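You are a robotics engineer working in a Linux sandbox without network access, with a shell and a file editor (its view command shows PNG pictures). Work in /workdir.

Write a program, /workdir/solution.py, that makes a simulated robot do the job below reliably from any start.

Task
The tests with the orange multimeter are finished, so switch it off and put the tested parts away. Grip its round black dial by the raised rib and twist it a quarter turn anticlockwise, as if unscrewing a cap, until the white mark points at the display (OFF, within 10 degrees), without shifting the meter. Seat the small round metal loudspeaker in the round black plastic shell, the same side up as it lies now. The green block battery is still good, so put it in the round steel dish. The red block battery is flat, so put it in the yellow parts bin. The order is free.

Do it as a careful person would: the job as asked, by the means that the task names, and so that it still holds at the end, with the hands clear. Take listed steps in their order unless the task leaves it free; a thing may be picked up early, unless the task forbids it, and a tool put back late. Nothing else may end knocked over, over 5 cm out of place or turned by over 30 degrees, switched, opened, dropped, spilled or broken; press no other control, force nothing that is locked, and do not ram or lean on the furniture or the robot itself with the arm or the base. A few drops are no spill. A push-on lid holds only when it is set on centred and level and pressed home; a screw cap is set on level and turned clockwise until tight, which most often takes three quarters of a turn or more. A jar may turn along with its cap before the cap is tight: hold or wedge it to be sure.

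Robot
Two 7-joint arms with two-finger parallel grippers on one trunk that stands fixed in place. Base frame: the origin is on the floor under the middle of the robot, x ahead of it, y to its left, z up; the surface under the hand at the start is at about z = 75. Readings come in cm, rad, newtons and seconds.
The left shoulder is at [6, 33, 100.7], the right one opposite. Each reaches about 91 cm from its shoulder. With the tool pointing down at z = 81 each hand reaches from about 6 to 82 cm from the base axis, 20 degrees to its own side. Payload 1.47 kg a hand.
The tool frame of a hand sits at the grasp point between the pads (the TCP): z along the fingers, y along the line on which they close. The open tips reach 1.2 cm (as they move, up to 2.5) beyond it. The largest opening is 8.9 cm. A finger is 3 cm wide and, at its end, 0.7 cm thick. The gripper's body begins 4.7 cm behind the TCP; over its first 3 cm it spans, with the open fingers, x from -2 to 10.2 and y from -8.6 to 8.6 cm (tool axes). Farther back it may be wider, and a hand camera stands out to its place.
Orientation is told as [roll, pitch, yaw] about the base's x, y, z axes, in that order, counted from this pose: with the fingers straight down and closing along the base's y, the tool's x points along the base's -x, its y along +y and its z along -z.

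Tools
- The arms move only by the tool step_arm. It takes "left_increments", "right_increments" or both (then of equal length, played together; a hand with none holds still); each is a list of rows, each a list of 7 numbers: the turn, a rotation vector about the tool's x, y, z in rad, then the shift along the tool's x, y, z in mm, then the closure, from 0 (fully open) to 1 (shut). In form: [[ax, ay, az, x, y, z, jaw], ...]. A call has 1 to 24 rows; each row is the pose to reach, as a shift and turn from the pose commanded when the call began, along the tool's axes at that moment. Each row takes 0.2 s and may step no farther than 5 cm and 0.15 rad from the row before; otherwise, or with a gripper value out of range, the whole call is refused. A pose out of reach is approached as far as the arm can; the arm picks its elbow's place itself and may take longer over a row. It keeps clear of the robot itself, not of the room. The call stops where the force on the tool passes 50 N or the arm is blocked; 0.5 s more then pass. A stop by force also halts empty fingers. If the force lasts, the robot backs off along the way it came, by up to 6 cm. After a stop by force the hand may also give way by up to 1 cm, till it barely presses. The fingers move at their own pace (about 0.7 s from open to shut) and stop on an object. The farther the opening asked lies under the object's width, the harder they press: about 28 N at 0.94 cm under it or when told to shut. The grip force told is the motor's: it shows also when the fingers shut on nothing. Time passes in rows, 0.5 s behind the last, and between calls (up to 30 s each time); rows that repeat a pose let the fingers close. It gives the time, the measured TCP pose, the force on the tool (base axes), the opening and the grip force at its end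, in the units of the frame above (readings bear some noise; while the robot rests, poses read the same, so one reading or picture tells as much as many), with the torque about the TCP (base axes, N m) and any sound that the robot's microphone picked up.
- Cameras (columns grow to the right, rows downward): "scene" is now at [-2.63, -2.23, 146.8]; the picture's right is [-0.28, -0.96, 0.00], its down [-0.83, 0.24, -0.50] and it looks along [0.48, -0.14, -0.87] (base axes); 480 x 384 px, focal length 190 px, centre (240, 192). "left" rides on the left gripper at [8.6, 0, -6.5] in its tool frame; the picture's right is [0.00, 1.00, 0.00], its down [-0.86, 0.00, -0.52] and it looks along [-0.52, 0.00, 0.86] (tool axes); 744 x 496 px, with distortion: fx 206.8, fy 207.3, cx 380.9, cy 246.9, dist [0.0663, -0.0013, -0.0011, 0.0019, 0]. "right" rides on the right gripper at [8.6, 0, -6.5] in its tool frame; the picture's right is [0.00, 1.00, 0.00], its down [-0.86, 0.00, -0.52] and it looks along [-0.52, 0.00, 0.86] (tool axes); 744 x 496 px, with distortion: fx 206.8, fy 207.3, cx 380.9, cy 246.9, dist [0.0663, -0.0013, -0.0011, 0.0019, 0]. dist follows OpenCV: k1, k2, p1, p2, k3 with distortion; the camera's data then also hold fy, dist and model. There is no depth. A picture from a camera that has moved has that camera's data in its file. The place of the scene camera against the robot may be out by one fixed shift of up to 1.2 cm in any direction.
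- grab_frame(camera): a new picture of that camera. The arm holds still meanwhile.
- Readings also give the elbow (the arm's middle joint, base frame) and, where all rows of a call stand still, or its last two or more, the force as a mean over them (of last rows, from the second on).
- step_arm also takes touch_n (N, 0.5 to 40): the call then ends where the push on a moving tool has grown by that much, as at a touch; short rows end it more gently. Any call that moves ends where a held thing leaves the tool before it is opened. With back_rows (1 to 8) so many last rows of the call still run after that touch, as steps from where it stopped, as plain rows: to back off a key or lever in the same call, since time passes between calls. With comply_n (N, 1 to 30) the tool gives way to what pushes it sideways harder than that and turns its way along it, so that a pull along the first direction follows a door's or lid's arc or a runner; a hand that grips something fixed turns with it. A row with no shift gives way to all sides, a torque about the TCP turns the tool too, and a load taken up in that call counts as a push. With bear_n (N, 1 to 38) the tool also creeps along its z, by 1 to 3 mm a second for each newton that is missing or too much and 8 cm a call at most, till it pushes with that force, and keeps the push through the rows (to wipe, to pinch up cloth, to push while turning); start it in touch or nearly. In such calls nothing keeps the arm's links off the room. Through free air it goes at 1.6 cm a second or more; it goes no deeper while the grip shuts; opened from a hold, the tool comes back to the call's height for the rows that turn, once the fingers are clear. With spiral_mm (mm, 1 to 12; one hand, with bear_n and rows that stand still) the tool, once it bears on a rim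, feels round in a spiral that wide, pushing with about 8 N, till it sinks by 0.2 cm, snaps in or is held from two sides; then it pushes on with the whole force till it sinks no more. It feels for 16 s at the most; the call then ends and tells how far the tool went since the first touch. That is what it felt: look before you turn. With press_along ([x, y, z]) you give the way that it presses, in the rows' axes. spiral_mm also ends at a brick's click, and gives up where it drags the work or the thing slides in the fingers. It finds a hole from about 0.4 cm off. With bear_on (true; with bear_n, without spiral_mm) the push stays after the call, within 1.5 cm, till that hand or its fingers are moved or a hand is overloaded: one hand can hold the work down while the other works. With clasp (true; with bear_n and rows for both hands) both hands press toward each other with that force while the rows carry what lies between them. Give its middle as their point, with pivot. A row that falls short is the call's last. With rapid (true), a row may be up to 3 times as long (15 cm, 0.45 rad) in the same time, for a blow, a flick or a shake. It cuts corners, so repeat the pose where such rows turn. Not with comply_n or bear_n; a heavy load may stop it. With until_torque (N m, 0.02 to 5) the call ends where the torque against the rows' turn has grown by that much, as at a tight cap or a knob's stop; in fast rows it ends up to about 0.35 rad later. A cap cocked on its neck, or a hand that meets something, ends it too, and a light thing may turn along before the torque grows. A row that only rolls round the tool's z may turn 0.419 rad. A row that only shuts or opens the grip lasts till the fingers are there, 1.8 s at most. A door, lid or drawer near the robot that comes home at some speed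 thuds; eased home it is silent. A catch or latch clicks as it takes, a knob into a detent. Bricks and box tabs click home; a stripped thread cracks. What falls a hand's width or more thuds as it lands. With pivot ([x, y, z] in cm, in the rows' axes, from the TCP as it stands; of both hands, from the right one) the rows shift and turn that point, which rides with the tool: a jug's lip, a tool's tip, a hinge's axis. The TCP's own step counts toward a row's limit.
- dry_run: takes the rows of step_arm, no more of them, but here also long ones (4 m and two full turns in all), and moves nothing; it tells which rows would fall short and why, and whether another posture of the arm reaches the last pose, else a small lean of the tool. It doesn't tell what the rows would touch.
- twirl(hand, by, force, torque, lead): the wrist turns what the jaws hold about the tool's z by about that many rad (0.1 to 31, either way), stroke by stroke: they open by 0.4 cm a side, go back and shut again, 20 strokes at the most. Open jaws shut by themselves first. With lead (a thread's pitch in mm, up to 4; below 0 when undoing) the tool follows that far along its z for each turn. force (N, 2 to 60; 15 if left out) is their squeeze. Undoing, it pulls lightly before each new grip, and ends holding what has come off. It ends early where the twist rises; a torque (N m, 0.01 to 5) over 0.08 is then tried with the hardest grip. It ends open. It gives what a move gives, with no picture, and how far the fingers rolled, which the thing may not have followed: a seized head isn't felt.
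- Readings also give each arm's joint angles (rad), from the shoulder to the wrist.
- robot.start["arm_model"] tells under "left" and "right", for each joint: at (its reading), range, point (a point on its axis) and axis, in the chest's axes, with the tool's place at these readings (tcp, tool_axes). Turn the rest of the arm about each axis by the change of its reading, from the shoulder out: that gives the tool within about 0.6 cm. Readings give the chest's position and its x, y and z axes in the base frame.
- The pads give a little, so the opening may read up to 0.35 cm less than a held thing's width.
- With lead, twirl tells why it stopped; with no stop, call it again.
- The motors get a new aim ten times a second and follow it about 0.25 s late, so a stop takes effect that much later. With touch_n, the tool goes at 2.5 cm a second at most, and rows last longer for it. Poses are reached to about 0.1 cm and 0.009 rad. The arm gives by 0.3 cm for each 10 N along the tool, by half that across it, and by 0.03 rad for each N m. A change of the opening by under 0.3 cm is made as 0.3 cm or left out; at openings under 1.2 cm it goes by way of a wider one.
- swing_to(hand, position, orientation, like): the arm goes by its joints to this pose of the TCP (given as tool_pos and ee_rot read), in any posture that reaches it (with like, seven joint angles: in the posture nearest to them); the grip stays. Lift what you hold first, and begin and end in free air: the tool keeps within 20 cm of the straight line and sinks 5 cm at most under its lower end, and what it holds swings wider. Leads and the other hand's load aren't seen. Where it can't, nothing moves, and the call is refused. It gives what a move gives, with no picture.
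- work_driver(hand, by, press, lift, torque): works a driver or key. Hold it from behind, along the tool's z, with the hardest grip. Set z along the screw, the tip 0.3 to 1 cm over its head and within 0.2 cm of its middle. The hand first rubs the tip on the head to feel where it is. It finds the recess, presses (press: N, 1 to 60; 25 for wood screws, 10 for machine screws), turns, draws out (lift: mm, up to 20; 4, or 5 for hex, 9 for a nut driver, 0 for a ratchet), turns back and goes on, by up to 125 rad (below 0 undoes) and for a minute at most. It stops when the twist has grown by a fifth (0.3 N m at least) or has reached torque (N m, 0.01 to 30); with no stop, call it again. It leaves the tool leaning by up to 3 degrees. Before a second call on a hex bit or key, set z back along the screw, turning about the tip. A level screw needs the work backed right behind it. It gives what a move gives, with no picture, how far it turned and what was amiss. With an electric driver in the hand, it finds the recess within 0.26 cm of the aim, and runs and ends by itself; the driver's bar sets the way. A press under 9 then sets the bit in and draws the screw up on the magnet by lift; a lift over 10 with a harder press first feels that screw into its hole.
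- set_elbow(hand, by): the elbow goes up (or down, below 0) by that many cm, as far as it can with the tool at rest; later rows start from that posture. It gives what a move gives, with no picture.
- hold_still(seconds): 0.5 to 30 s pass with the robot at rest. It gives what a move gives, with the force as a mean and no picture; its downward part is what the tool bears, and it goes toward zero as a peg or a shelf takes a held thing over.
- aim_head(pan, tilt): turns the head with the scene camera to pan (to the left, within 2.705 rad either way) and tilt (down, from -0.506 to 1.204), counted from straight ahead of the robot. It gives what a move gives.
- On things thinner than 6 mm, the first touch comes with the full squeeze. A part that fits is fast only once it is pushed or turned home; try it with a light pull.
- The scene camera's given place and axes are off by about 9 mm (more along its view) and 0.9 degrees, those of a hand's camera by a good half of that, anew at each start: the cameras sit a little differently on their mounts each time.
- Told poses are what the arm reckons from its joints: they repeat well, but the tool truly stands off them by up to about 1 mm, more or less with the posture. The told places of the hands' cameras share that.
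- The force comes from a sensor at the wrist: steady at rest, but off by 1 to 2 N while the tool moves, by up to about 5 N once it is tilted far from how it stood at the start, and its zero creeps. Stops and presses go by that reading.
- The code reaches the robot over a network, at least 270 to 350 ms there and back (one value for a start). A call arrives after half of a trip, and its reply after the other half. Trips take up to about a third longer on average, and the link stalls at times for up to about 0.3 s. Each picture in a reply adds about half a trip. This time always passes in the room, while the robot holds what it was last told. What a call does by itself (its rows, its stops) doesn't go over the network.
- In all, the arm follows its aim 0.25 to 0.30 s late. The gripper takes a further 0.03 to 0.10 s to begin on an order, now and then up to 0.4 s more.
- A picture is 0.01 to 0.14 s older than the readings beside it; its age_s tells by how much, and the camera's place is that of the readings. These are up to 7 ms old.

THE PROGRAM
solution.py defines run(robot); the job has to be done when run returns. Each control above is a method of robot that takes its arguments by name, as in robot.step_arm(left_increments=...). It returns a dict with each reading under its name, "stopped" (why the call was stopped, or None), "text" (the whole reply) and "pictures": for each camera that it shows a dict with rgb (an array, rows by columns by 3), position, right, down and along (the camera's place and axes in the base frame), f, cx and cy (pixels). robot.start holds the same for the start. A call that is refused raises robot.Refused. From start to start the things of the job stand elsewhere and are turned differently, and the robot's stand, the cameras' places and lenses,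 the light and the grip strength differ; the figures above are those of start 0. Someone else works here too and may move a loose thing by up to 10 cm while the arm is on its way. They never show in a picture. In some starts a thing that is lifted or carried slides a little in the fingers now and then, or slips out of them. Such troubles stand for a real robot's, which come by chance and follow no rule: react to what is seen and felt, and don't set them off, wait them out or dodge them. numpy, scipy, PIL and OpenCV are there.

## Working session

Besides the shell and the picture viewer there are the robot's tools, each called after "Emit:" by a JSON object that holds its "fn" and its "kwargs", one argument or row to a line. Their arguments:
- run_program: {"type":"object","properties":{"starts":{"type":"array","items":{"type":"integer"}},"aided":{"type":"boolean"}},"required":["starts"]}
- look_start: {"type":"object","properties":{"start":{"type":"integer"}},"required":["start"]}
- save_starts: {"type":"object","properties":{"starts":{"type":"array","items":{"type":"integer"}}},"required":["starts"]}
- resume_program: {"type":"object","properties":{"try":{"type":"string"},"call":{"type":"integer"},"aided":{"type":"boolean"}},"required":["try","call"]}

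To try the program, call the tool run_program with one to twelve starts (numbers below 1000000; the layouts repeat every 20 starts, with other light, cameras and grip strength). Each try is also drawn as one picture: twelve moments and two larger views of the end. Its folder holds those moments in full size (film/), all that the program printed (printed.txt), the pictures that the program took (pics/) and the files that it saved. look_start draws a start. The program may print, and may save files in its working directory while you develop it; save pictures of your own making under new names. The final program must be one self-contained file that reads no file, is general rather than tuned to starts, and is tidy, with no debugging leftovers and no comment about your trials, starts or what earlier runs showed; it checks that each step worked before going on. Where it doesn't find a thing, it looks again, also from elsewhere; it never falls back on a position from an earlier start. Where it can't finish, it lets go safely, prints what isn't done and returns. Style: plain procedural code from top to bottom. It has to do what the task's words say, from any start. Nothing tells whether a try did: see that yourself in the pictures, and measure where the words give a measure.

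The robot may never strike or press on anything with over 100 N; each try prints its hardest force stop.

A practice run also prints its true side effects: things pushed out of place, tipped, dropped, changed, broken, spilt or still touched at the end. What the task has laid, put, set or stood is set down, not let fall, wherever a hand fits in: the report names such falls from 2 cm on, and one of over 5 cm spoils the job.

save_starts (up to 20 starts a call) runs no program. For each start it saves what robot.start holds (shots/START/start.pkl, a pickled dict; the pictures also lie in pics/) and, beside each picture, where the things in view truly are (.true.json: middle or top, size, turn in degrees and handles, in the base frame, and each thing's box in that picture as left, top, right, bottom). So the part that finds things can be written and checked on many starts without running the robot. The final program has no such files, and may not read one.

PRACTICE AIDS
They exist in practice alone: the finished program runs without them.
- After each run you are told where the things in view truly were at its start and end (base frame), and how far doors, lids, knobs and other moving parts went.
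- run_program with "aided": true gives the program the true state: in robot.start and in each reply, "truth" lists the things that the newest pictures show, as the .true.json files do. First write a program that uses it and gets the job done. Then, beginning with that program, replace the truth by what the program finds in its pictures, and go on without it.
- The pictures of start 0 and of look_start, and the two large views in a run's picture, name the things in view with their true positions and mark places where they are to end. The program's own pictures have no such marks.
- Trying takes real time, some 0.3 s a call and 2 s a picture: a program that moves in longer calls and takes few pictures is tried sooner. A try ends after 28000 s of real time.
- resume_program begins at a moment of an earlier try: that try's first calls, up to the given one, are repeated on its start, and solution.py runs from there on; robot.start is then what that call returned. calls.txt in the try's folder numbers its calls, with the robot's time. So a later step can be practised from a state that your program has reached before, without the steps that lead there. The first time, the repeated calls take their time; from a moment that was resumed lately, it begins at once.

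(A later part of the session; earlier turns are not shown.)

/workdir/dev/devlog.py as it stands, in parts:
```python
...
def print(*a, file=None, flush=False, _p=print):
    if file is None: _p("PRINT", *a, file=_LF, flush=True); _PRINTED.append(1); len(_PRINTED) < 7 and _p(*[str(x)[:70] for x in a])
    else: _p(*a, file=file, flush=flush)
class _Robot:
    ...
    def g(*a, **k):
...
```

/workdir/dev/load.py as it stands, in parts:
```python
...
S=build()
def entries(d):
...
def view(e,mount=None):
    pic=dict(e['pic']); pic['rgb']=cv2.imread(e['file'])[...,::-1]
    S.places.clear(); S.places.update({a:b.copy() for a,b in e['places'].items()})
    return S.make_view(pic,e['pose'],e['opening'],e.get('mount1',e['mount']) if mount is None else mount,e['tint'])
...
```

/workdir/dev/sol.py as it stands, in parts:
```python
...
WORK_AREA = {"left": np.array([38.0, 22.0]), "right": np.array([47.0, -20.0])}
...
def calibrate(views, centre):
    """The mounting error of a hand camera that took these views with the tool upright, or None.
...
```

Emit:
{"fn": "run_program", "kwargs": {
  "starts": [209,217,219,207,208,204,216,218]
}}

```text
start 209: the program ran to its end; ended at 249 s after 150 calls; force stops 0; side effects: none; picture: runs/015_start209/film.png
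truly, at the start (base frame, cm): multimeter dial middle [29.5, 25.0, 78.4], turned to 90.0 degrees (shut 0.0, open 90.0); spare loudspeaker middle [52.1, -27.4, 75.9], turned 143.0 degrees; round speaker shell middle [46.4, -10.0, 75.8], turned 15.0 degrees; green nine volt battery middle [25.0, -33.2, 75.8], turned 13.0 degrees; screw dish top [32.4, -21.0, 76.4], turned 4.0 degrees; red nine volt battery middle [44.2, -23.3, 75.8], turned -133.0 degrees; scrap box top [43.0, -44.0, 75.4], turned -90.0 degrees; red probe middle [38.5, -0.5, 75.7], turned 8.0 degrees; black probe middle [40.0, 3.0, 75.7], turned 8.0 degrees; charging plug middle [54.2, 4.0, 75.3], turned 10.0 degrees; phone charger middle [62.0, -5.4, 77.1], turned -70.0 degrees; charging cable middle [57.4, -12.0, 75.2]; small motor middle [42.7, 9.6, 76.0], turned -122.0 degrees; parts bin middle [43.0, -44.0, 81.2], turned -90.0 degrees; cut mains lead middle [40.0, 10.2, 75.4]; steel parts dish middle [32.4, -21.0, 77.1], turned 4.0 degrees
truly, at the end (base frame, cm): multimeter dial middle [29.6, 25.0, 78.4], turned to 0.1 degrees (shut 0.0, open 90.0); spare loudspeaker middle [46.5, -10.0, 76.8], turned 173.0 degrees; round speaker shell middle [46.4, -10.0, 75.8], turned 15.0 degrees; green nine volt battery middle [32.6, -21.3, 77.2], turned 14.0 degrees; screw dish top [32.4, -21.0, 76.4], turned 4.0 degrees; red nine volt battery middle [40.2, -44.1, 76.2], turned -180.0 degrees; scrap box top [43.0, -44.0, 75.4], turned -90.0 degrees; parts bin middle [43.0, -44.0, 81.3], turned -90.0 degrees; meter hold button middle [34.6, 24.9, 78.3], slid to -0.0 (shut 0.0, open 0.2); multimeter middle [30.5, 25.7, 77.0], turned -53.0 degrees; blue screwdriver middle [41.3, 37.9, 75.9], turned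 174.0 degrees; black lead plug middle [25.1, 19.9, 79.0], turned -53.0 degrees; red lead plug middle [26.2, 18.4, 79.0], turned -53.0 degrees; glue gun middle [49.2, 25.0, 76.5], turned -68.0 degrees; ribbon cable middle [45.0, 47.3, 76.9], its own corners [[42.1, 49.7, 76.2], [42.0, 45.1, 76.2], [46.6, 45.0, 78.8], [46.6, 49.6, 78.8]], 47% lying open; glue gun trigger middle [49.5, 25.9, 76.5], slid to -0.0 (shut 0.0, open 1.1)
truly, parts that move: multimeter dial turns from 0 (shut) to 90 (open) degrees: 90 at the start, -0.8 to 90 on the way, 0.1 at the end; meter hold button slides from 0 (shut) to 2 (open) mm: -0 at the start, -0 to -0 on the way, -0 at the end; glue gun trigger slides from 0 (shut) to 11 (open) mm: -0 at the start, -0 to -0 on the way, -0 at the end; speaker key slides from 0 (shut) to 2 (open) mm: -0 at the start, -0 to -0 on the way, -0 at the end; redial key slides from 0 (shut) to 2 (open) mm: -0 at the start, -0 to -0 on the way, -0 at the end; pause key slides from 0 (shut) to 2 (open) mm: -0 at the start, -0 to -0 on the way, -0 at the end; nine key slides from 0 (shut) to 2 (open) mm: -0 at the start, -0 to -0 on the way, -0 at the end; flash key slides from 0 (shut) to 2 (open) mm: -0 at the start, -0 to -0 on the way, -0 at the end
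The multimeter is off and the parts are put away.

start 217: the program ran to its end; ended at 360 s after 206 calls; force stops 0; side effects: none; picture: runs/015_start217/film.png
truly, at the start (base frame, cm): multimeter dial middle [34.5, 30.0, 78.4], turned to 90.0 degrees (shut 0.0, open 90.0); spare loudspeaker middle [59.4, -25.0, 75.9], turned -162.0 degrees; round speaker shell middle [49.9, -4.1, 75.8], turned 75.0 degrees; green nine volt battery middle [32.0, -37.2, 75.8], turned -155.0 degrees; screw dish top [36.4, -8.4, 76.4], turned 175.0 degrees; red nine volt battery middle [49.0, -12.8, 75.8], turned 161.0 degrees; scrap box top [48.0, -39.0, 75.4], turned -90.0 degrees; parts bin middle [48.0, -39.0, 81.2], turned -90.0 degrees; red probe middle [43.5, 4.5, 75.7], turned 8.0 degrees; black probe middle [45.0, 8.0, 75.7], turned 8.0 degrees; small spray bottle trigger middle [77.0, -41.9, 93.0], turned to -0.0 degrees (shut 0.0, open 20.0); red test lead middle [31.2, 9.4, 75.7]; steel parts dish middle [36.4, -8.4, 77.1], turned 175.0 degrees; black test lead middle [32.3, 14.3, 75.9]; small motor middle [47.7, 14.6, 76.0], turned -122.0 degrees; cut mains lead middle [45.0, 15.2, 75.4]
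truly, at the end (base frame, cm): multimeter dial middle [34.5, 30.0, 78.4], turned to 0.2 degrees (shut 0.0, open 90.0); spare loudspeaker middle [49.9, -4.1, 76.8], turned -85.0 degrees; round speaker shell middle [49.9, -4.1, 75.8], turned 75.0 degrees; green nine volt battery middle [36.2, -8.9, 77.2], turned -139.0 degrees; screw dish top [36.4, -8.4, 76.4], turned 175.0 degrees; red nine volt battery middle [45.3, -39.0, 76.2], turned -180.0 degrees; scrap box top [48.0, -39.0, 75.4], turned -90.0 degrees; parts bin middle [48.0, -39.0, 81.3], turned -90.0 degrees; meter hold button middle [39.6, 30.0, 78.3], slid to -0.0 (shut 0.0, open 0.2); black lead plug middle [30.0, 24.9, 79.0], turned -53.0 degrees; red lead plug middle [31.1, 23.5, 79.0], turned -53.0 degrees; multimeter middle [35.5, 30.8, 77.0], turned -53.0 degrees; power jack middle [38.1, 22.7, 75.4], turned -110.0 degrees; charging port board middle [42.7, 24.5, 75.2], turned -108.0 degrees; roll of clear tape middle [34.9, 19.2, 75.9], turned -90.0 degrees; blue screwdriver middle [46.3, 42.9, 75.9], turned 174.0 degrees
truly, parts that move: multimeter dial turns from 0 (shut) to 90 (open) degrees: 90 at the start, -0.7 to 90 on the way, 0.2 at the end; small spray bottle trigger turns from 0 (shut) to 20 (open) degrees: -0 at the start, -0 to -0 on the way, -0 at the end; meter hold button slides from 0 (shut) to 2 (open) mm: -0 at the start, -0 to -0 on the way, -0 at the end; speaker key slides from 0 (shut) to 2 (open) mm: -0 at the start, -0 to -0 on the way, -0 at the end
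Trouble: the fingers met something before they were around the green battery
Trouble: the green battery has been moved
Trouble: the fingers met something before they were around the green battery
The multimeter is off and the parts are put away.

start 219: the program ran to its end; ended at 273 s after 155 calls; force stops 0; side effects: none; picture: runs/015_start219/film.png
truly, at the start (base frame, cm): multimeter dial middle [29.5, 25.0, 78.4], turned to 90.0 degrees (shut 0.0, open 90.0); spare loudspeaker middle [51.6, -29.5, 75.9], turned 87.0 degrees; round speaker shell middle [46.0, -9.0, 75.8], turned -90.0 degrees; green nine volt battery middle [25.5, -30.0, 75.8], turned 101.0 degrees; screw dish top [30.7, -15.0, 76.4], turned 169.0 degrees; red nine volt battery middle [33.4, -32.3, 75.8], turned 123.0 degrees; scrap box top [42.3, -46.9, 75.4], turned -76.0 degrees; parts bin middle [42.3, -46.9, 81.2], turned -76.0 degrees; red probe middle [38.5, -0.5, 75.7], turned 8.0 degrees; small spray bottle trigger middle [72.0, -46.9, 93.0], turned to -0.0 degrees (shut 0.0, open 20.0); black probe middle [40.0, 3.0, 75.7], turned 8.0 degrees; steel parts dish middle [30.7, -15.0, 77.1], turned 169.0 degrees; toothbrush middle [62.5, -38.0, 75.8], turned -82.0 degrees; small spray bottle middle [71.0, -44.0, 86.2], turned 110.0 degrees; small motor middle [42.7, 9.6, 76.0], turned -122.0 degrees; red test lead middle [26.2, 4.4, 75.7]
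truly, at the end (base frame, cm): multimeter dial middle [29.5, 25.0, 78.4], turned to 0.2 degrees (shut 0.0, open 90.0); spare loudspeaker middle [46.0, -9.2, 76.8], turned 114.0 degrees; round speaker shell middle [46.0, -9.1, 75.8], turned -90.0 degrees; green nine volt battery middle [31.0, -14.8, 77.2], turned 101.0 degrees; screw dish top [30.7, -15.0, 76.4], turned 169.0 degrees; red nine volt battery middle [39.9, -47.7, 76.2], turned 14.0 degrees; scrap box top [42.3, -46.9, 75.4], turned -76.0 degrees; parts bin middle [42.3, -46.9, 81.3], turned -76.0 degrees; meter hold button middle [34.6, 24.9, 78.3], slid to -0.0 (shut 0.0, open 0.2); multimeter middle [30.5, 25.7, 77.0], turned -53.0 degrees; blue screwdriver middle [41.3, 37.9, 75.9], turned 174.0 degrees; black lead plug middle [25.0, 19.9, 79.0], turned -53.0 degrees; red lead plug middle [26.1, 18.5, 79.0], turned -53.0 degrees; glue gun middle [49.2, 25.0, 76.5], turned -68.0 degrees; ribbon cable middle [45.0, 47.3, 76.9], its own corners [[42.1, 49.7, 76.2], [42.0, 45.1, 76.2], [46.6, 45.0, 78.8], [46.6, 49.6, 78.8]], 47% lying open; glue gun trigger middle [49.5, 25.9, 76.5], slid to -0.0 (shut 0.0, open 1.1)
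truly, parts that move: multimeter dial turns from 0 (shut) to 90 (open) degrees: 90 at the start, -0.6 to 90 on the way, 0.2 at the end; small spray bottle trigger turns from 0 (shut) to 20 (open) degrees: -0 at the start, -0 to -0 on the way, -0 at the end; meter hold button slides from 0 (shut) to 2 (open) mm: -0 at the start, -0 to -0 on the way, -0 at the end; glue gun trigger slides from 0 (shut) to 11 (open) mm: -0 at the start, -0 to -0 on the way, -0 at the end; speaker key slides from 0 (shut) to 2 (open) mm: -0 at the start, -0 to -0 on the way, -0 at the end; redial key slides from 0 (shut) to 2 (open) mm: -0 at the start, -0 to -0 on the way, -0 at the end; pause key slides from 0 (shut) to 2 (open) mm: -0 at the start, -0 to -0 on the way, -0 at the end; nine key slides from 0 (shut) to 2 (open) mm: -0 at the start, -0 to -0 on the way, -0 at the end
The multimeter is off and the parts are put away.

start 207: the program ran to its end; ended at 277 s after 159 calls; force stops 0; side effects: none; picture: runs/015_start207/film.png
truly, at the start (base frame, cm): multimeter dial middle [34.5, 25.0, 78.4], turned to 90.0 degrees (shut 0.0, open 90.0); spare loudspeaker middle [59.2, -30.3, 75.9], turned 14.0 degrees; round speaker shell middle [51.0, -9.0, 75.8], turned -90.0 degrees; green nine volt battery middle [38.0, -27.5, 75.8], turned 1.0 degrees; screw dish top [38.0, -17.0, 76.4], turned -90.0 degrees; red nine volt battery middle [50.3, -17.8, 75.8], turned -157.0 degrees; scrap box top [38.3, -44.2, 75.4], turned 101.0 degrees; parts bin middle [38.3, -44.2, 81.2], turned 101.0 degrees; red probe middle [43.5, -0.5, 75.7], turned 8.0 degrees; black probe middle [45.0, 3.0, 75.7], turned 8.0 degrees; small motor middle [47.7, 9.6, 76.0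], turned -122.0 degrees; steel parts dish middle [38.0, -17.0, 77.1], turned -90.0 degrees; cut mains lead middle [45.0, 10.2, 75.4]; charging plug middle [59.2, 4.0, 75.3], turned 10.0 degrees; red test lead middle [31.2, 4.4, 75.7]; black test lead middle [32.3, 9.3, 75.9]
truly, at the end (base frame, cm): multimeter dial middle [34.5, 25.0, 78.4], turned to 0.1 degrees (shut 0.0, open 90.0); spare loudspeaker middle [50.4, -9.0, 76.8], turned 45.0 degrees; round speaker shell middle [50.5, -9.0, 75.8], turned -89.0 degrees; green nine volt battery middle [38.1, -16.9, 77.2], turned -30.0 degrees; screw dish top [38.0, -17.0, 76.4], turned -90.0 degrees; red nine volt battery middle [37.7, -44.4, 76.2], turned -169.0 degrees; scrap box top [38.3, -44.2, 75.4], turned 101.0 degrees; parts bin middle [38.3, -44.2, 81.3], turned 101.0 degrees; meter hold button middle [39.5, 24.9, 78.3], slid to -0.0 (shut 0.0, open 0.2); multimeter middle [35.4, 25.7, 77.0], turned -53.0 degrees; black lead plug middle [30.0, 19.9, 79.0], turned -53.0 degrees; red lead plug middle [31.0, 18.5, 79.0], turned -53.0 degrees; blue screwdriver middle [46.3, 37.9, 75.9], turned 174.0 degrees; power jack middle [38.1, 17.7, 75.4], turned -110.0 degrees; charging port board middle [42.7, 19.5, 75.2], turned -108.0 degrees; ribbon cable middle [50.0, 47.3, 76.9], its own corners [[47.0, 49.7, 76.2], [47.0, 45.1, 76.2], [51.5, 45.0, 78.8], [51.6, 49.6, 78.8]], 47% lying open
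truly, parts that move: multimeter dial turns from 0 (shut) to 90 (open) degrees: 90 at the start, -0.6 to 90 on the way, 0.1 at the end; meter hold button slides from 0 (shut) to 2 (open) mm: -0 at the start, -0 to -0 on the way, -0 at the end; glue gun trigger slides from 0 (shut) to 11 (open) mm: -0 at the start, -0 to -0 on the way, -0 at the end; speaker key slides from 0 (shut) to 2 (open) mm: -0 at the start, -0 to -0 on the way, -0 at the end; hash key slides from 0 (shut) to 2 (open) mm: -0 at the start, -0 to -0 on the way, -0 at the end; redial key slides from 0 (shut) to 2 (open) mm: -0 at the start, -0 to -0 on the way, -0 at the end; zero key slides from 0 (shut) to 2 (open) mm: -0 at the start, -0 to -0 on the way, -0 at the end
The multimeter is off and the parts are put away.

start 208: the program ran to its end; ended at 650 s after 369 calls; force stops 0; side effects: none; picture: runs/015_start208/film.png
truly, at the start (base frame, cm): multimeter dial middle [34.5, 25.0, 78.4], turned to 90.0 degrees (shut 0.0, open 90.0); spare loudspeaker middle [56.7, -32.2, 75.9], turned 89.0 degrees; round speaker shell middle [47.5, -13.5, 75.8], turned -174.0 degrees; green nine volt battery middle [62.6, -38.4, 75.8], turned 92.0 degrees; screw dish top [34.4, -14.8, 76.4], turned 83.0 degrees; red nine volt battery middle [51.3, -20.9, 75.8], turned -149.0 degrees; scrap box top [48.0, -44.0, 75.4], turned -90.0 degrees; parts bin middle [48.0, -44.0, 81.2], turned -90.0 degrees; black probe middle [45.0, 3.0, 75.7], turned 8.0 degrees; small motor middle [47.7, 9.6, 76.0], turned -122.0 degrees; red probe middle [43.5, -0.5, 75.7], turned 8.0 degrees; small spray bottle trigger middle [77.0, -46.9, 93.0], turned to -0.0 degrees (shut 0.0, open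 20.0); cut mains lead middle [45.0, 10.2, 75.4]; toothbrush middle [67.5, -38.0, 75.8], turned -82.0 degrees; small spray bottle middle [76.0, -44.0, 86.2], turned 110.0 degrees; charging plug middle [59.2, 4.0, 75.3], turned 10.0 degrees
truly, at the end (base frame, cm): multimeter dial middle [34.6, 25.0, 78.4], turned to 0.2 degrees (shut 0.0, open 90.0); spare loudspeaker middle [47.0, -14.7, 76.8], turned 61.0 degrees; round speaker shell middle [47.0, -14.7, 75.8], turned -175.0 degrees; green nine volt battery middle [34.2, -14.8, 77.2], turned -14.0 degrees; screw dish top [34.4, -14.8, 76.4], turned 83.0 degrees; red nine volt battery middle [44.7, -43.9, 76.2], turned -179.0 degrees; scrap box top [47.6, -44.0, 75.4], turned -89.0 degrees; parts bin middle [47.6, -44.0, 81.3], turned -89.0 degrees; meter hold button middle [39.7, 24.9, 78.3], slid to -0.0 (shut 0.0, open 0.2); multimeter middle [35.6, 25.7, 77.0], turned -53.0 degrees; black lead plug middle [30.1, 19.9, 79.0], turned -53.0 degrees; red lead plug middle [31.2, 18.5, 79.0], turned -53.0 degrees; blue screwdriver middle [46.3, 37.9, 75.9], turned 174.0 degrees; charging port board middle [42.7, 19.5, 75.2], turned -108.0 degrees; power jack middle [38.1, 17.7, 75.4], turned -110.0 degrees; ribbon cable middle [50.0, 47.3, 76.9], its own corners [[47.1, 49.7, 76.2], [47.0, 45.1, 76.2], [51.6, 45.0, 78.8], [51.6, 49.6, 78.8]], 47% lying open
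truly, parts that move: multimeter dial turns from 0 (shut) to 90 (open) degrees: 90 at the start, -1 to 90 on the way, 0.2 at the end; small spray bottle trigger turns from 0 (shut) to 20 (open) degrees: -0 at the start, -0 to -0 on the way, -0 at the end; meter hold button slides from 0 (shut) to 2 (open) mm: -0 at the start, -0 to -0 on the way, -0 at the end; glue gun trigger slides from 0 (shut) to 11 (open) mm: -0 at the start, -0 to -0 on the way, -0 at the end; speaker key slides from 0 (shut) to 2 (open) mm: -0 at the start, -0 to -0 on the way, -0 at the end; hash key slides from 0 (shut) to 2 (open) mm: -0 at the start, -0 to -0 on the way, -0 at the end; redial key slides from 0 (shut) to 2 (open) mm: -0 at the start, -0 to -0 on the way, -0 at the end; zero key slides from 0 (shut) to 2 (open) mm: -0 at the start, -0 to -0 on the way, -0 at the end
Trouble: the loudspeaker did not come to rest where it should
Trouble: the hand met something on its way down
Trouble: the hand met something on its way down
Trouble: the hand met something on its way down
Trouble: the hand met something on its way down
Trouble: the hand met something on its way down

start 204: the program ran to its end; ended at 1407 s after 964 calls; force stops 0; side effects: none; picture: runs/015_start204/film.png
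truly, at the start (base frame, cm): multimeter dial middle [34.5, 30.0, 78.4], turned to 90.0 degrees (shut 0.0, open 90.0); spare loudspeaker middle [51.6, -17.9, 75.9], turned -165.0 degrees; round speaker shell middle [51.0, -4.0, 75.8], turned -90.0 degrees; green nine volt battery middle [55.3, -26.2, 75.8], turned 179.0 degrees; screw dish top [38.0, -12.0, 76.4], turned -90.0 degrees; red nine volt battery middle [48.1, -24.3, 75.8], turned -11.0 degrees; scrap box top [48.0, -39.0, 75.4], turned -90.0 degrees; black probe middle [45.0, 8.0, 75.7], turned 8.0 degrees; red probe middle [43.5, 4.5, 75.7], turned 8.0 degrees; small motor middle [47.7, 14.6, 76.0], turned -122.0 degrees; cut mains lead middle [45.0, 15.2, 75.4]; charging plug middle [59.2, 9.0, 75.3], turned 10.0 degrees; red test lead middle [31.2, 9.4, 75.7]; black test lead middle [32.3, 14.3, 75.9]; glue gun cord middle [51.8, 21.2, 75.7]; roll of clear tape middle [35.0, 19.2, 75.9], turned -90.0 degrees
truly, at the end (base frame, cm): multimeter dial middle [34.4, 29.9, 78.4], turned to 0.1 degrees (shut 0.0, open 90.0); spare loudspeaker middle [60.6, 3.7, 76.2], turned -138.0 degrees; round speaker shell middle [51.0, -4.0, 75.8], turned -90.0 degrees; green nine volt battery middle [38.1, -13.8, 77.2], turned -60.0 degrees; screw dish top [38.0, -12.0, 76.4], turned -90.0 degrees; red nine volt battery middle [48.0, -37.3, 76.2], turned -2.0 degrees; scrap box top [47.6, -36.9, 75.4], turned -93.0 degrees; parts bin middle [47.6, -36.9, 81.3], turned -93.0 degrees; meter hold button middle [39.5, 29.9, 78.3], slid to -0.0 (shut 0.0, open 0.2); black lead plug middle [29.9, 24.8, 79.0], turned -53.0 degrees; multimeter middle [35.4, 30.6, 77.0], turned -53.0 degrees; red lead plug middle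 [31.0, 23.4, 79.0], turned -53.0 degrees; power jack middle [38.1, 22.7, 75.4], turned -110.0 degrees; charging port board middle [42.7, 24.5, 75.2], turned -108.0 degrees; roll of clear tape middle [35.0, 19.2, 75.9], turned -90.0 degrees; small spray bottle trigger middle [77.0, -41.9, 93.0], turned to -0.0 degrees (shut 0.0, open 20.0)
truly, parts that move: multimeter dial turns from 0 (shut) to 90 (open) degrees: 90 at the start, -1.2 to 90 on the way, 0.1 at the end; meter hold button slides from 0 (shut) to 2 (open) mm: -0 at the start, -0 to -0 on the way, -0 at the end; speaker key slides from 0 (shut) to 2 (open) mm: -0 at the start, -0 to -0 on the way, -0 at the end; glue gun trigger slides from 0 (shut) to 11 (open) mm: -0 at the start, -0 to -0 on the way, -0 at the end; small spray bottle trigger turns from 0 (shut) to 20 (open) degrees: -0 at the start, -0 to -0 on the way, -0 at the end; socket board switch turns from -12 (shut) to 12 (open) degrees: -12 at the start, -12 to -12 on the way, -12 at the end
Not seen in this look over the bench: the black shell
The last look did not show the loudspeaker
Not seen in this look over the bench: the black shell
Trouble: the black shell was not found
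Not seen in this look over the bench: the black shell
Trouble: the black shell was not found

start 216: the program ran to its end; ended at 246 s after 151 calls; force stops 0; side effects: none; picture: runs/015_start216/film.png
truly, at the start (base frame, cm): multimeter dial middle [34.5, 30.0, 78.4], turned to 90.0 degrees (shut 0.0, open 90.0); spare loudspeaker middle [63.5, -18.9, 75.9], turned -94.0 degrees; round speaker shell middle [47.3, -5.1, 75.8], turned -97.0 degrees; green nine volt battery middle [31.6, -29.1, 75.8], turned 3.0 degrees; screw dish top [38.9, -18.8, 76.4], turned 177.0 degrees; red nine volt battery middle [54.6, -20.5, 75.8], turned 3.0 degrees; scrap box top [48.0, -39.0, 75.4], turned -90.0 degrees; parts bin middle [48.0, -39.0, 81.2], turned -90.0 degrees; charging plug middle [59.2, 9.0, 75.3], turned 10.0 degrees; small motor middle [47.7, 14.6, 76.0], turned -122.0 degrees; black probe middle [45.0, 8.0, 75.7], turned 8.0 degrees; cut mains lead middle [45.0, 15.2, 75.4]; red probe middle [43.5, 4.5, 75.7], turned 8.0 degrees; glue gun cord middle [51.8, 21.2, 75.7]; phone charger middle [67.0, -0.4, 77.1], turned -70.0 degrees; small spray bottle trigger middle [77.0, -41.9, 93.0], turned to -0.0 degrees (shut 0.0, open 20.0)
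truly, at the end (base frame, cm): multimeter dial middle [34.5, 30.0, 78.4], turned to 0.0 degrees (shut 0.0, open 90.0); spare loudspeaker middle [47.3, -5.1, 76.8], turned -63.0 degrees; round speaker shell middle [47.3, -5.1, 75.8], turned -97.0 degrees; green nine volt battery middle [39.1, -18.8, 77.2], turned 18.0 degrees; screw dish top [38.9, -18.8, 76.4], turned 177.0 degrees; red nine volt battery middle [45.5, -39.0, 76.2], turned 0.0 degrees; scrap box top [48.0, -39.0, 75.4], turned -90.0 degrees; parts bin middle [48.0, -39.0, 81.3], turned -90.0 degrees; meter hold button middle [39.6, 30.0, 78.3], slid to -0.0 (shut 0.0, open 0.2); black lead plug middle [30.0, 24.9, 79.0], turned -53.0 degrees; multimeter middle [35.5, 30.7, 77.0], turned -53.0 degrees; red lead plug middle [31.1, 23.5, 79.0], turned -53.0 degrees; power jack middle [38.1, 22.7, 75.4], turned -110.0 degrees; charging port board middle [42.7, 24.5, 75.2], turned -108.0 degrees; roll of clear tape middle [34.9, 19.2, 75.9], turned -90.0 degrees; steel parts dish middle [38.9, -18.8, 77.1], turned 177.0 degrees
truly, parts that move: multimeter dial turns from 0 (shut) to 90 (open) degrees: 90 at the start, -1.2 to 90 on the way, 0 at the end; small spray bottle trigger turns from 0 (shut) to 20 (open) degrees: -0 at the start, -0 to -0 on the way, -0 at the end; meter hold button slides from 0 (shut) to 2 (open) mm: -0 at the start, -0 to -0 on the way, -0 at the end; glue gun trigger slides from 0 (shut) to 11 (open) mm: -0 at the start, -0 to -0 on the way, -0 at the end; speaker key slides from 0 (shut) to 2 (open) mm: -0 at the start, -0 to -0 on the way, -0 at the end; socket board switch turns from -12 (shut) to 12 (open) degrees: -12 at the start, -12 to -12 on the way, -12 at the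 end
The multimeter is off and the parts are put away.

start 218: the program ran to its end; ended at 475 s after 262 calls; force stops 0; side effects: none; picture: runs/015_start218/film.png
truly, at the start (base frame, cm): multimeter dial middle [34.5, 20.0, 78.4], turned to 90.0 degrees (shut 0.0, open 90.0); spare loudspeaker middle [57.8, -43.8, 75.9], turned 96.0 degrees; round speaker shell middle [51.0, -14.0, 75.8], turned -90.0 degrees; green nine volt battery middle [51.8, -34.4, 75.8], turned -6.0 degrees; screw dish top [36.6, -26.7, 76.4], turned -3.0 degrees; red nine volt battery middle [52.3, -24.8, 75.8], turned 116.0 degrees; scrap box top [40.9, -49.2, 75.4], turned 90.0 degrees; red probe middle [43.5, -5.5, 75.7], turned 8.0 degrees; black probe middle [45.0, -2.0, 75.7], turned 8.0 degrees; small motor middle [47.7, 4.6, 76.0], turned -122.0 degrees; cut mains lead middle [45.0, 5.2, 75.4]; parts bin middle [40.9, -49.2, 81.2], turned 90.0 degrees; charging plug middle [59.2, -1.0, 75.3], turned 10.0 degrees; red test lead middle [31.2, -0.6, 75.7]; black test lead middle [32.3, 4.3, 75.9]; glue gun cord middle [51.8, 11.2, 75.7]
truly, at the end (base frame, cm): multimeter dial middle [34.5, 20.0, 78.4], turned to 0.1 degrees (shut 0.0, open 90.0); spare loudspeaker middle [51.5, -14.3, 76.8], turned 94.0 degrees; round speaker shell middle [51.5, -14.3, 75.8], turned -89.0 degrees; green nine volt battery middle [36.8, -26.7, 77.2], turned -51.0 degrees; screw dish top [36.6, -26.7, 76.4], turned -3.0 degrees; red nine volt battery middle [40.4, -49.2, 76.2], turned -180.0 degrees; scrap box top [40.9, -49.2, 75.4], turned 90.0 degrees; parts bin middle [40.9, -49.2, 81.3], turned 90.0 degrees; meter hold button middle [39.6, 20.0, 78.3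], slid to -0.0 (shut 0.0, open 0.2); multimeter middle [35.5, 20.7, 77.0], turned -53.0 degrees; telephone base middle [44.1, 44.9, 76.7], turned -91.0 degrees; ribbon cable middle [50.0, 42.3, 76.9], its own corners [[47.0, 44.7, 76.2], [47.0, 40.1, 76.2], [51.5, 40.0, 78.8], [51.6, 44.6, 78.8]], 47% lying open; black lead plug middle [30.0, 14.9, 79.0], turned -53.0 degrees; blue screwdriver middle [46.3, 32.9, 75.9], turned 174.0 degrees; red lead plug middle [31.1, 13.4, 79.0], turned -53.0 degrees; steel parts dish middle [36.6, -26.7, 77.1], turned -3.0 degrees
truly, parts that move: multimeter dial turns from 0 (shut) to 90 (open) degrees: 90 at the start, -1.1 to 90 on the way, 0.1 at the end; meter hold button slides from 0 (shut) to 2 (open) mm: -0 at the start, -0 to -0 on the way, -0 at the end; speaker key slides from 0 (shut) to 2 (open) mm: -0 at the start, -0 to -0 on the way, -0 at the end; redial key slides from 0 (shut) to 2 (open) mm: -0 at the start, -0 to -0 on the way, -0 at the end; glue gun trigger slides from 0 (shut) to 11 (open) mm: -0 at the start, -0 to -0 on the way, -0 at the end; pause key slides from 0 (shut) to 2 (open) mm: -0 at the start, -0 to -0 on the way, -0 at the end; hash key slides from 0 (shut) to 2 (open) mm: -0 at the start, -0 to -0 on the way, -0 at the end; zero key slides from 0 (shut) to 2 (open) mm: -0 at the start, -0 to -0 on the way, -0 at the end
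Trouble: the loudspeaker did not come to rest where it should
Trouble: the fingers did not close properly on the red battery
Trouble: the red battery was not found
Trouble: the arm does not reach its pose
The multimeter is off and the parts are put away.
```

```bash
cd /workdir/dev && cat > ev.sh <<'EOF'
#!/bin/bash
# events of a log: ev.sh dir [from-line to-line]
awk '/^[0-9]+ /{n=$1} /SIGHT|PRINT|CALIB|AT_HOME|GRIP|FEEL|SLIDE|MOVED|FREE|RELEASE/{print n":"$0} /STOP/{print n": STOP",$0}' /workdir/runs/$1/log.txt | sed -e 's/, /,/g' -e 's/:  */: /' -e 's/SIGHT //' -e "s/STOP [0-9]* t [0-9.]* [lr] [0-9]* {[^}]*}/STOP/" -e "s/STOP ose now.*tool got//" -e 's/,0.0\]/]/' | cut -c1-${W:-110} | sed -n "${2:-1},${3:-999}p"
EOF
chmod +x ev.sh; ./ev.sh 015_start204 7 42; python3 - <<'EOF'
import sys; sys.path.insert(0,'/workdir/dev')
from load import *
L=[e for e in entries('/workdir/runs/015_start204') if e['cam']=='right']
ims=[cv2.imread(L[i]['file']) for i in (3,4,9,11)]
cv2.imwrite('/workdir/dev/a.png',np.vstack([np.hstack(ims[:2]),np.hstack(ims[2:])])[::1,::1]); print([L[i]['n'] for i in (3,4,9,11)])
EOF
```

```text
63: CALIBRATE [0.467,1.766,-4.77,-0.026,0.007,-0.014]
63: bin 7 [51.6,-37.76,2.99]
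63: bottle 7 [80.5,-37.0]
63: dish 7 [37.8,-11.4]
63: shell 7 [52.4,1.6]
63: speaker 7 [78.8,-17.6]
63: green 7 [60.07,-24.17,-0.05]
63: red 7 [48.76,-20.9,-0.16]
66: bin 1 [49.56,-39.0,3.15]
69: bin 1 [49.52,-38.77,0.01]
73: speaker 1 None
80: speaker 1 None
106: bin 7 [51.19,-38.07,3.07]
106: bottle 7 [80.5,-37.0]
106: dish 7 [38.2,-11.0]
106: shell 7 None
106:PRINT Not seen in this look over the bench: the black shell
106: speaker 7 [52.8,-14.4]
106: green 7 [57.19,-24.17,-0.01]
106: red 7 [48.76,-22.22,-0.15]
109: speaker 1 [51.6,-19.4]
112: speaker 1 [51.8,-18.4]
112: AT_HOME speaker False
112: GRIP speaker [51.8,-18.4,78.19,0.0,0.0,-1.83] 2.7
118: speaker 1 None
118:PRINT The last look did not show the loudspeaker
125: PLAN_RELEASE [52.47,1.52,79.32,0.005,0.005,-1.834]
130: shell 1 [51.2,-5.4]
133: shell 1 None
136: shell 1 None
162: bin 7 [50.35,-38.35,3.05]
162: bottle 7 [79.0,-37.5]
162: dish 7 [38.2,-10.6]
162: shell 7 None
162:PRINT Not seen in this look over the bench: the black shell
162: green 7 [57.08,-23.1,-0.01]
[46, 59, 73, 83]
```

```bash
cd /workdir/dev && cat > tcal2.py <<'EOF'
from load import *
d='/workdir/runs/015_start204'
L=entries(d); E=[e for e in L if e['cam']=='right'][:7]
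for e in E: e['tint']=1.0
V=[view(e,np.zeros(6)) for e in E]
oc=S.crossings; om=S.match_views; last={}
def cr(v,m,mo):
    r=oc(v,m,mo); last['r']=(r,mo,m); return r
def mv(*a):
    if last: rep()
    return om(*a)
def rep():
    (miss,h),mo,m=last['r']; g=np.abs(miss)<.1
    print(len(h),g.sum(),np.round(mo,3),np.histogram(h[g],np.arange(-3,3.01,.2))[0], 'below',(h[g]<-3).sum())
    print('  pairs',{(int(a),int(b)):(int(((m[:,0]==a)&(m[:,1]==b)).sum()),int(((m[:,0]==a)&(m[:,1]==b)&g).sum())) for a,b in np.unique(m[:,:2],axis=0)})
S.crossings=cr; S.match_views=mv
print(S.calibrate(V,S.WORK_AREA['right'])); rep()
print([ (e['n'],np.round(e['pose'],2).tolist(),e['pic'].get('age_s')) for e in E])
ims=[cv2.resize(cv2.imread(e['file']),None,fx=.62,fy=.62,interpolation=cv2.INTER_AREA) for e in E[:6]]
cv2.imwrite('a.png',np.vstack([np.hstack(ims[:3]),np.hstack(ims[3:])]))
EOF
python3 tcal2.py
```

```text
2149 1897 [-0.086 -0.316 -0.19   0.     0.011  0.005] [ 5 12 10  7 11 13 16 13  9  8 11  5  9  9 10  8 32 32 14  4 15 14  9 13
  9 11  9  8  6  7] below 625
  pairs {(0, 1): (8, 3), (0, 2): (10, 5), (0, 3): (9, 6), (0, 4): (7, 4), (0, 5): (8, 4), (0, 6): (19, 16), (1, 2): (227, 217), (1, 3): (179, 145), (1, 4): (179, 148), (1, 5): (181, 142), (1, 6): (20, 9), (2, 3): (200, 184), (2, 4): (201, 186), (2, 5): (194, 156), (2, 6): (14, 7), (3, 4): (245, 245), (3, 5): (204, 204), (3, 6): (18, 9), (4, 5): (193, 193), (4, 6): (16, 8), (5, 6): (17, 6)}
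[ 0.46740127  1.76646637 -4.76997347 -0.02594791  0.00666966 -0.0144229 ]
2071 1874 [ 0.458  0.478 -2.628 -0.026  0.007 -0.014] [ 3  2  9  3  7  6  2  4  4  5  4  5  8  3 11  7  9  4  5 10  9  9 16 17
 15 11 13 11 15 11] below 497
  pairs {(0, 1): (6, 1), (0, 2): (7, 4), (0, 3): (7, 5), (0, 4): (6, 4), (0, 5): (8, 4), (0, 6): (23, 20), (1, 2): (227, 214), (1, 3): (180, 151), (1, 4): (177, 146), (1, 5): (175, 139), (1, 6): (5, 3), (2, 3): (199, 184), (2, 4): (199, 183), (2, 5): (182, 154), (2, 6): (6, 4), (3, 4): (247, 247), (3, 5): (197, 197), (3, 6): (7, 5), (4, 5): (201, 201), (4, 6): (6, 4), (5, 6): (6, 4)}
[(29, [36.98, -34.03, 100.9, 0.0, 0.0, 0.3], 0.04), (31, [43.63, -35.28, 101.1, -0.0, 0.01, 1.08], 0.03), (33, [43.61, -35.15, 101.1, -0.0, 0.01, 1.08], 0.04), (46, [43.72, -35.12, 101.05, -0.0, 0.01, 1.08], 0.031), (59, [43.72, -35.12, 101.05, -0.0, 0.01, 1.08], 0.046), (61, [43.7, -35.0, 101.04, -0.0, 0.01, 1.09], 0.051), (63, [37.89, -14.02, 96.02, 0.0, 0.0, 0.7], 0.044)]
```

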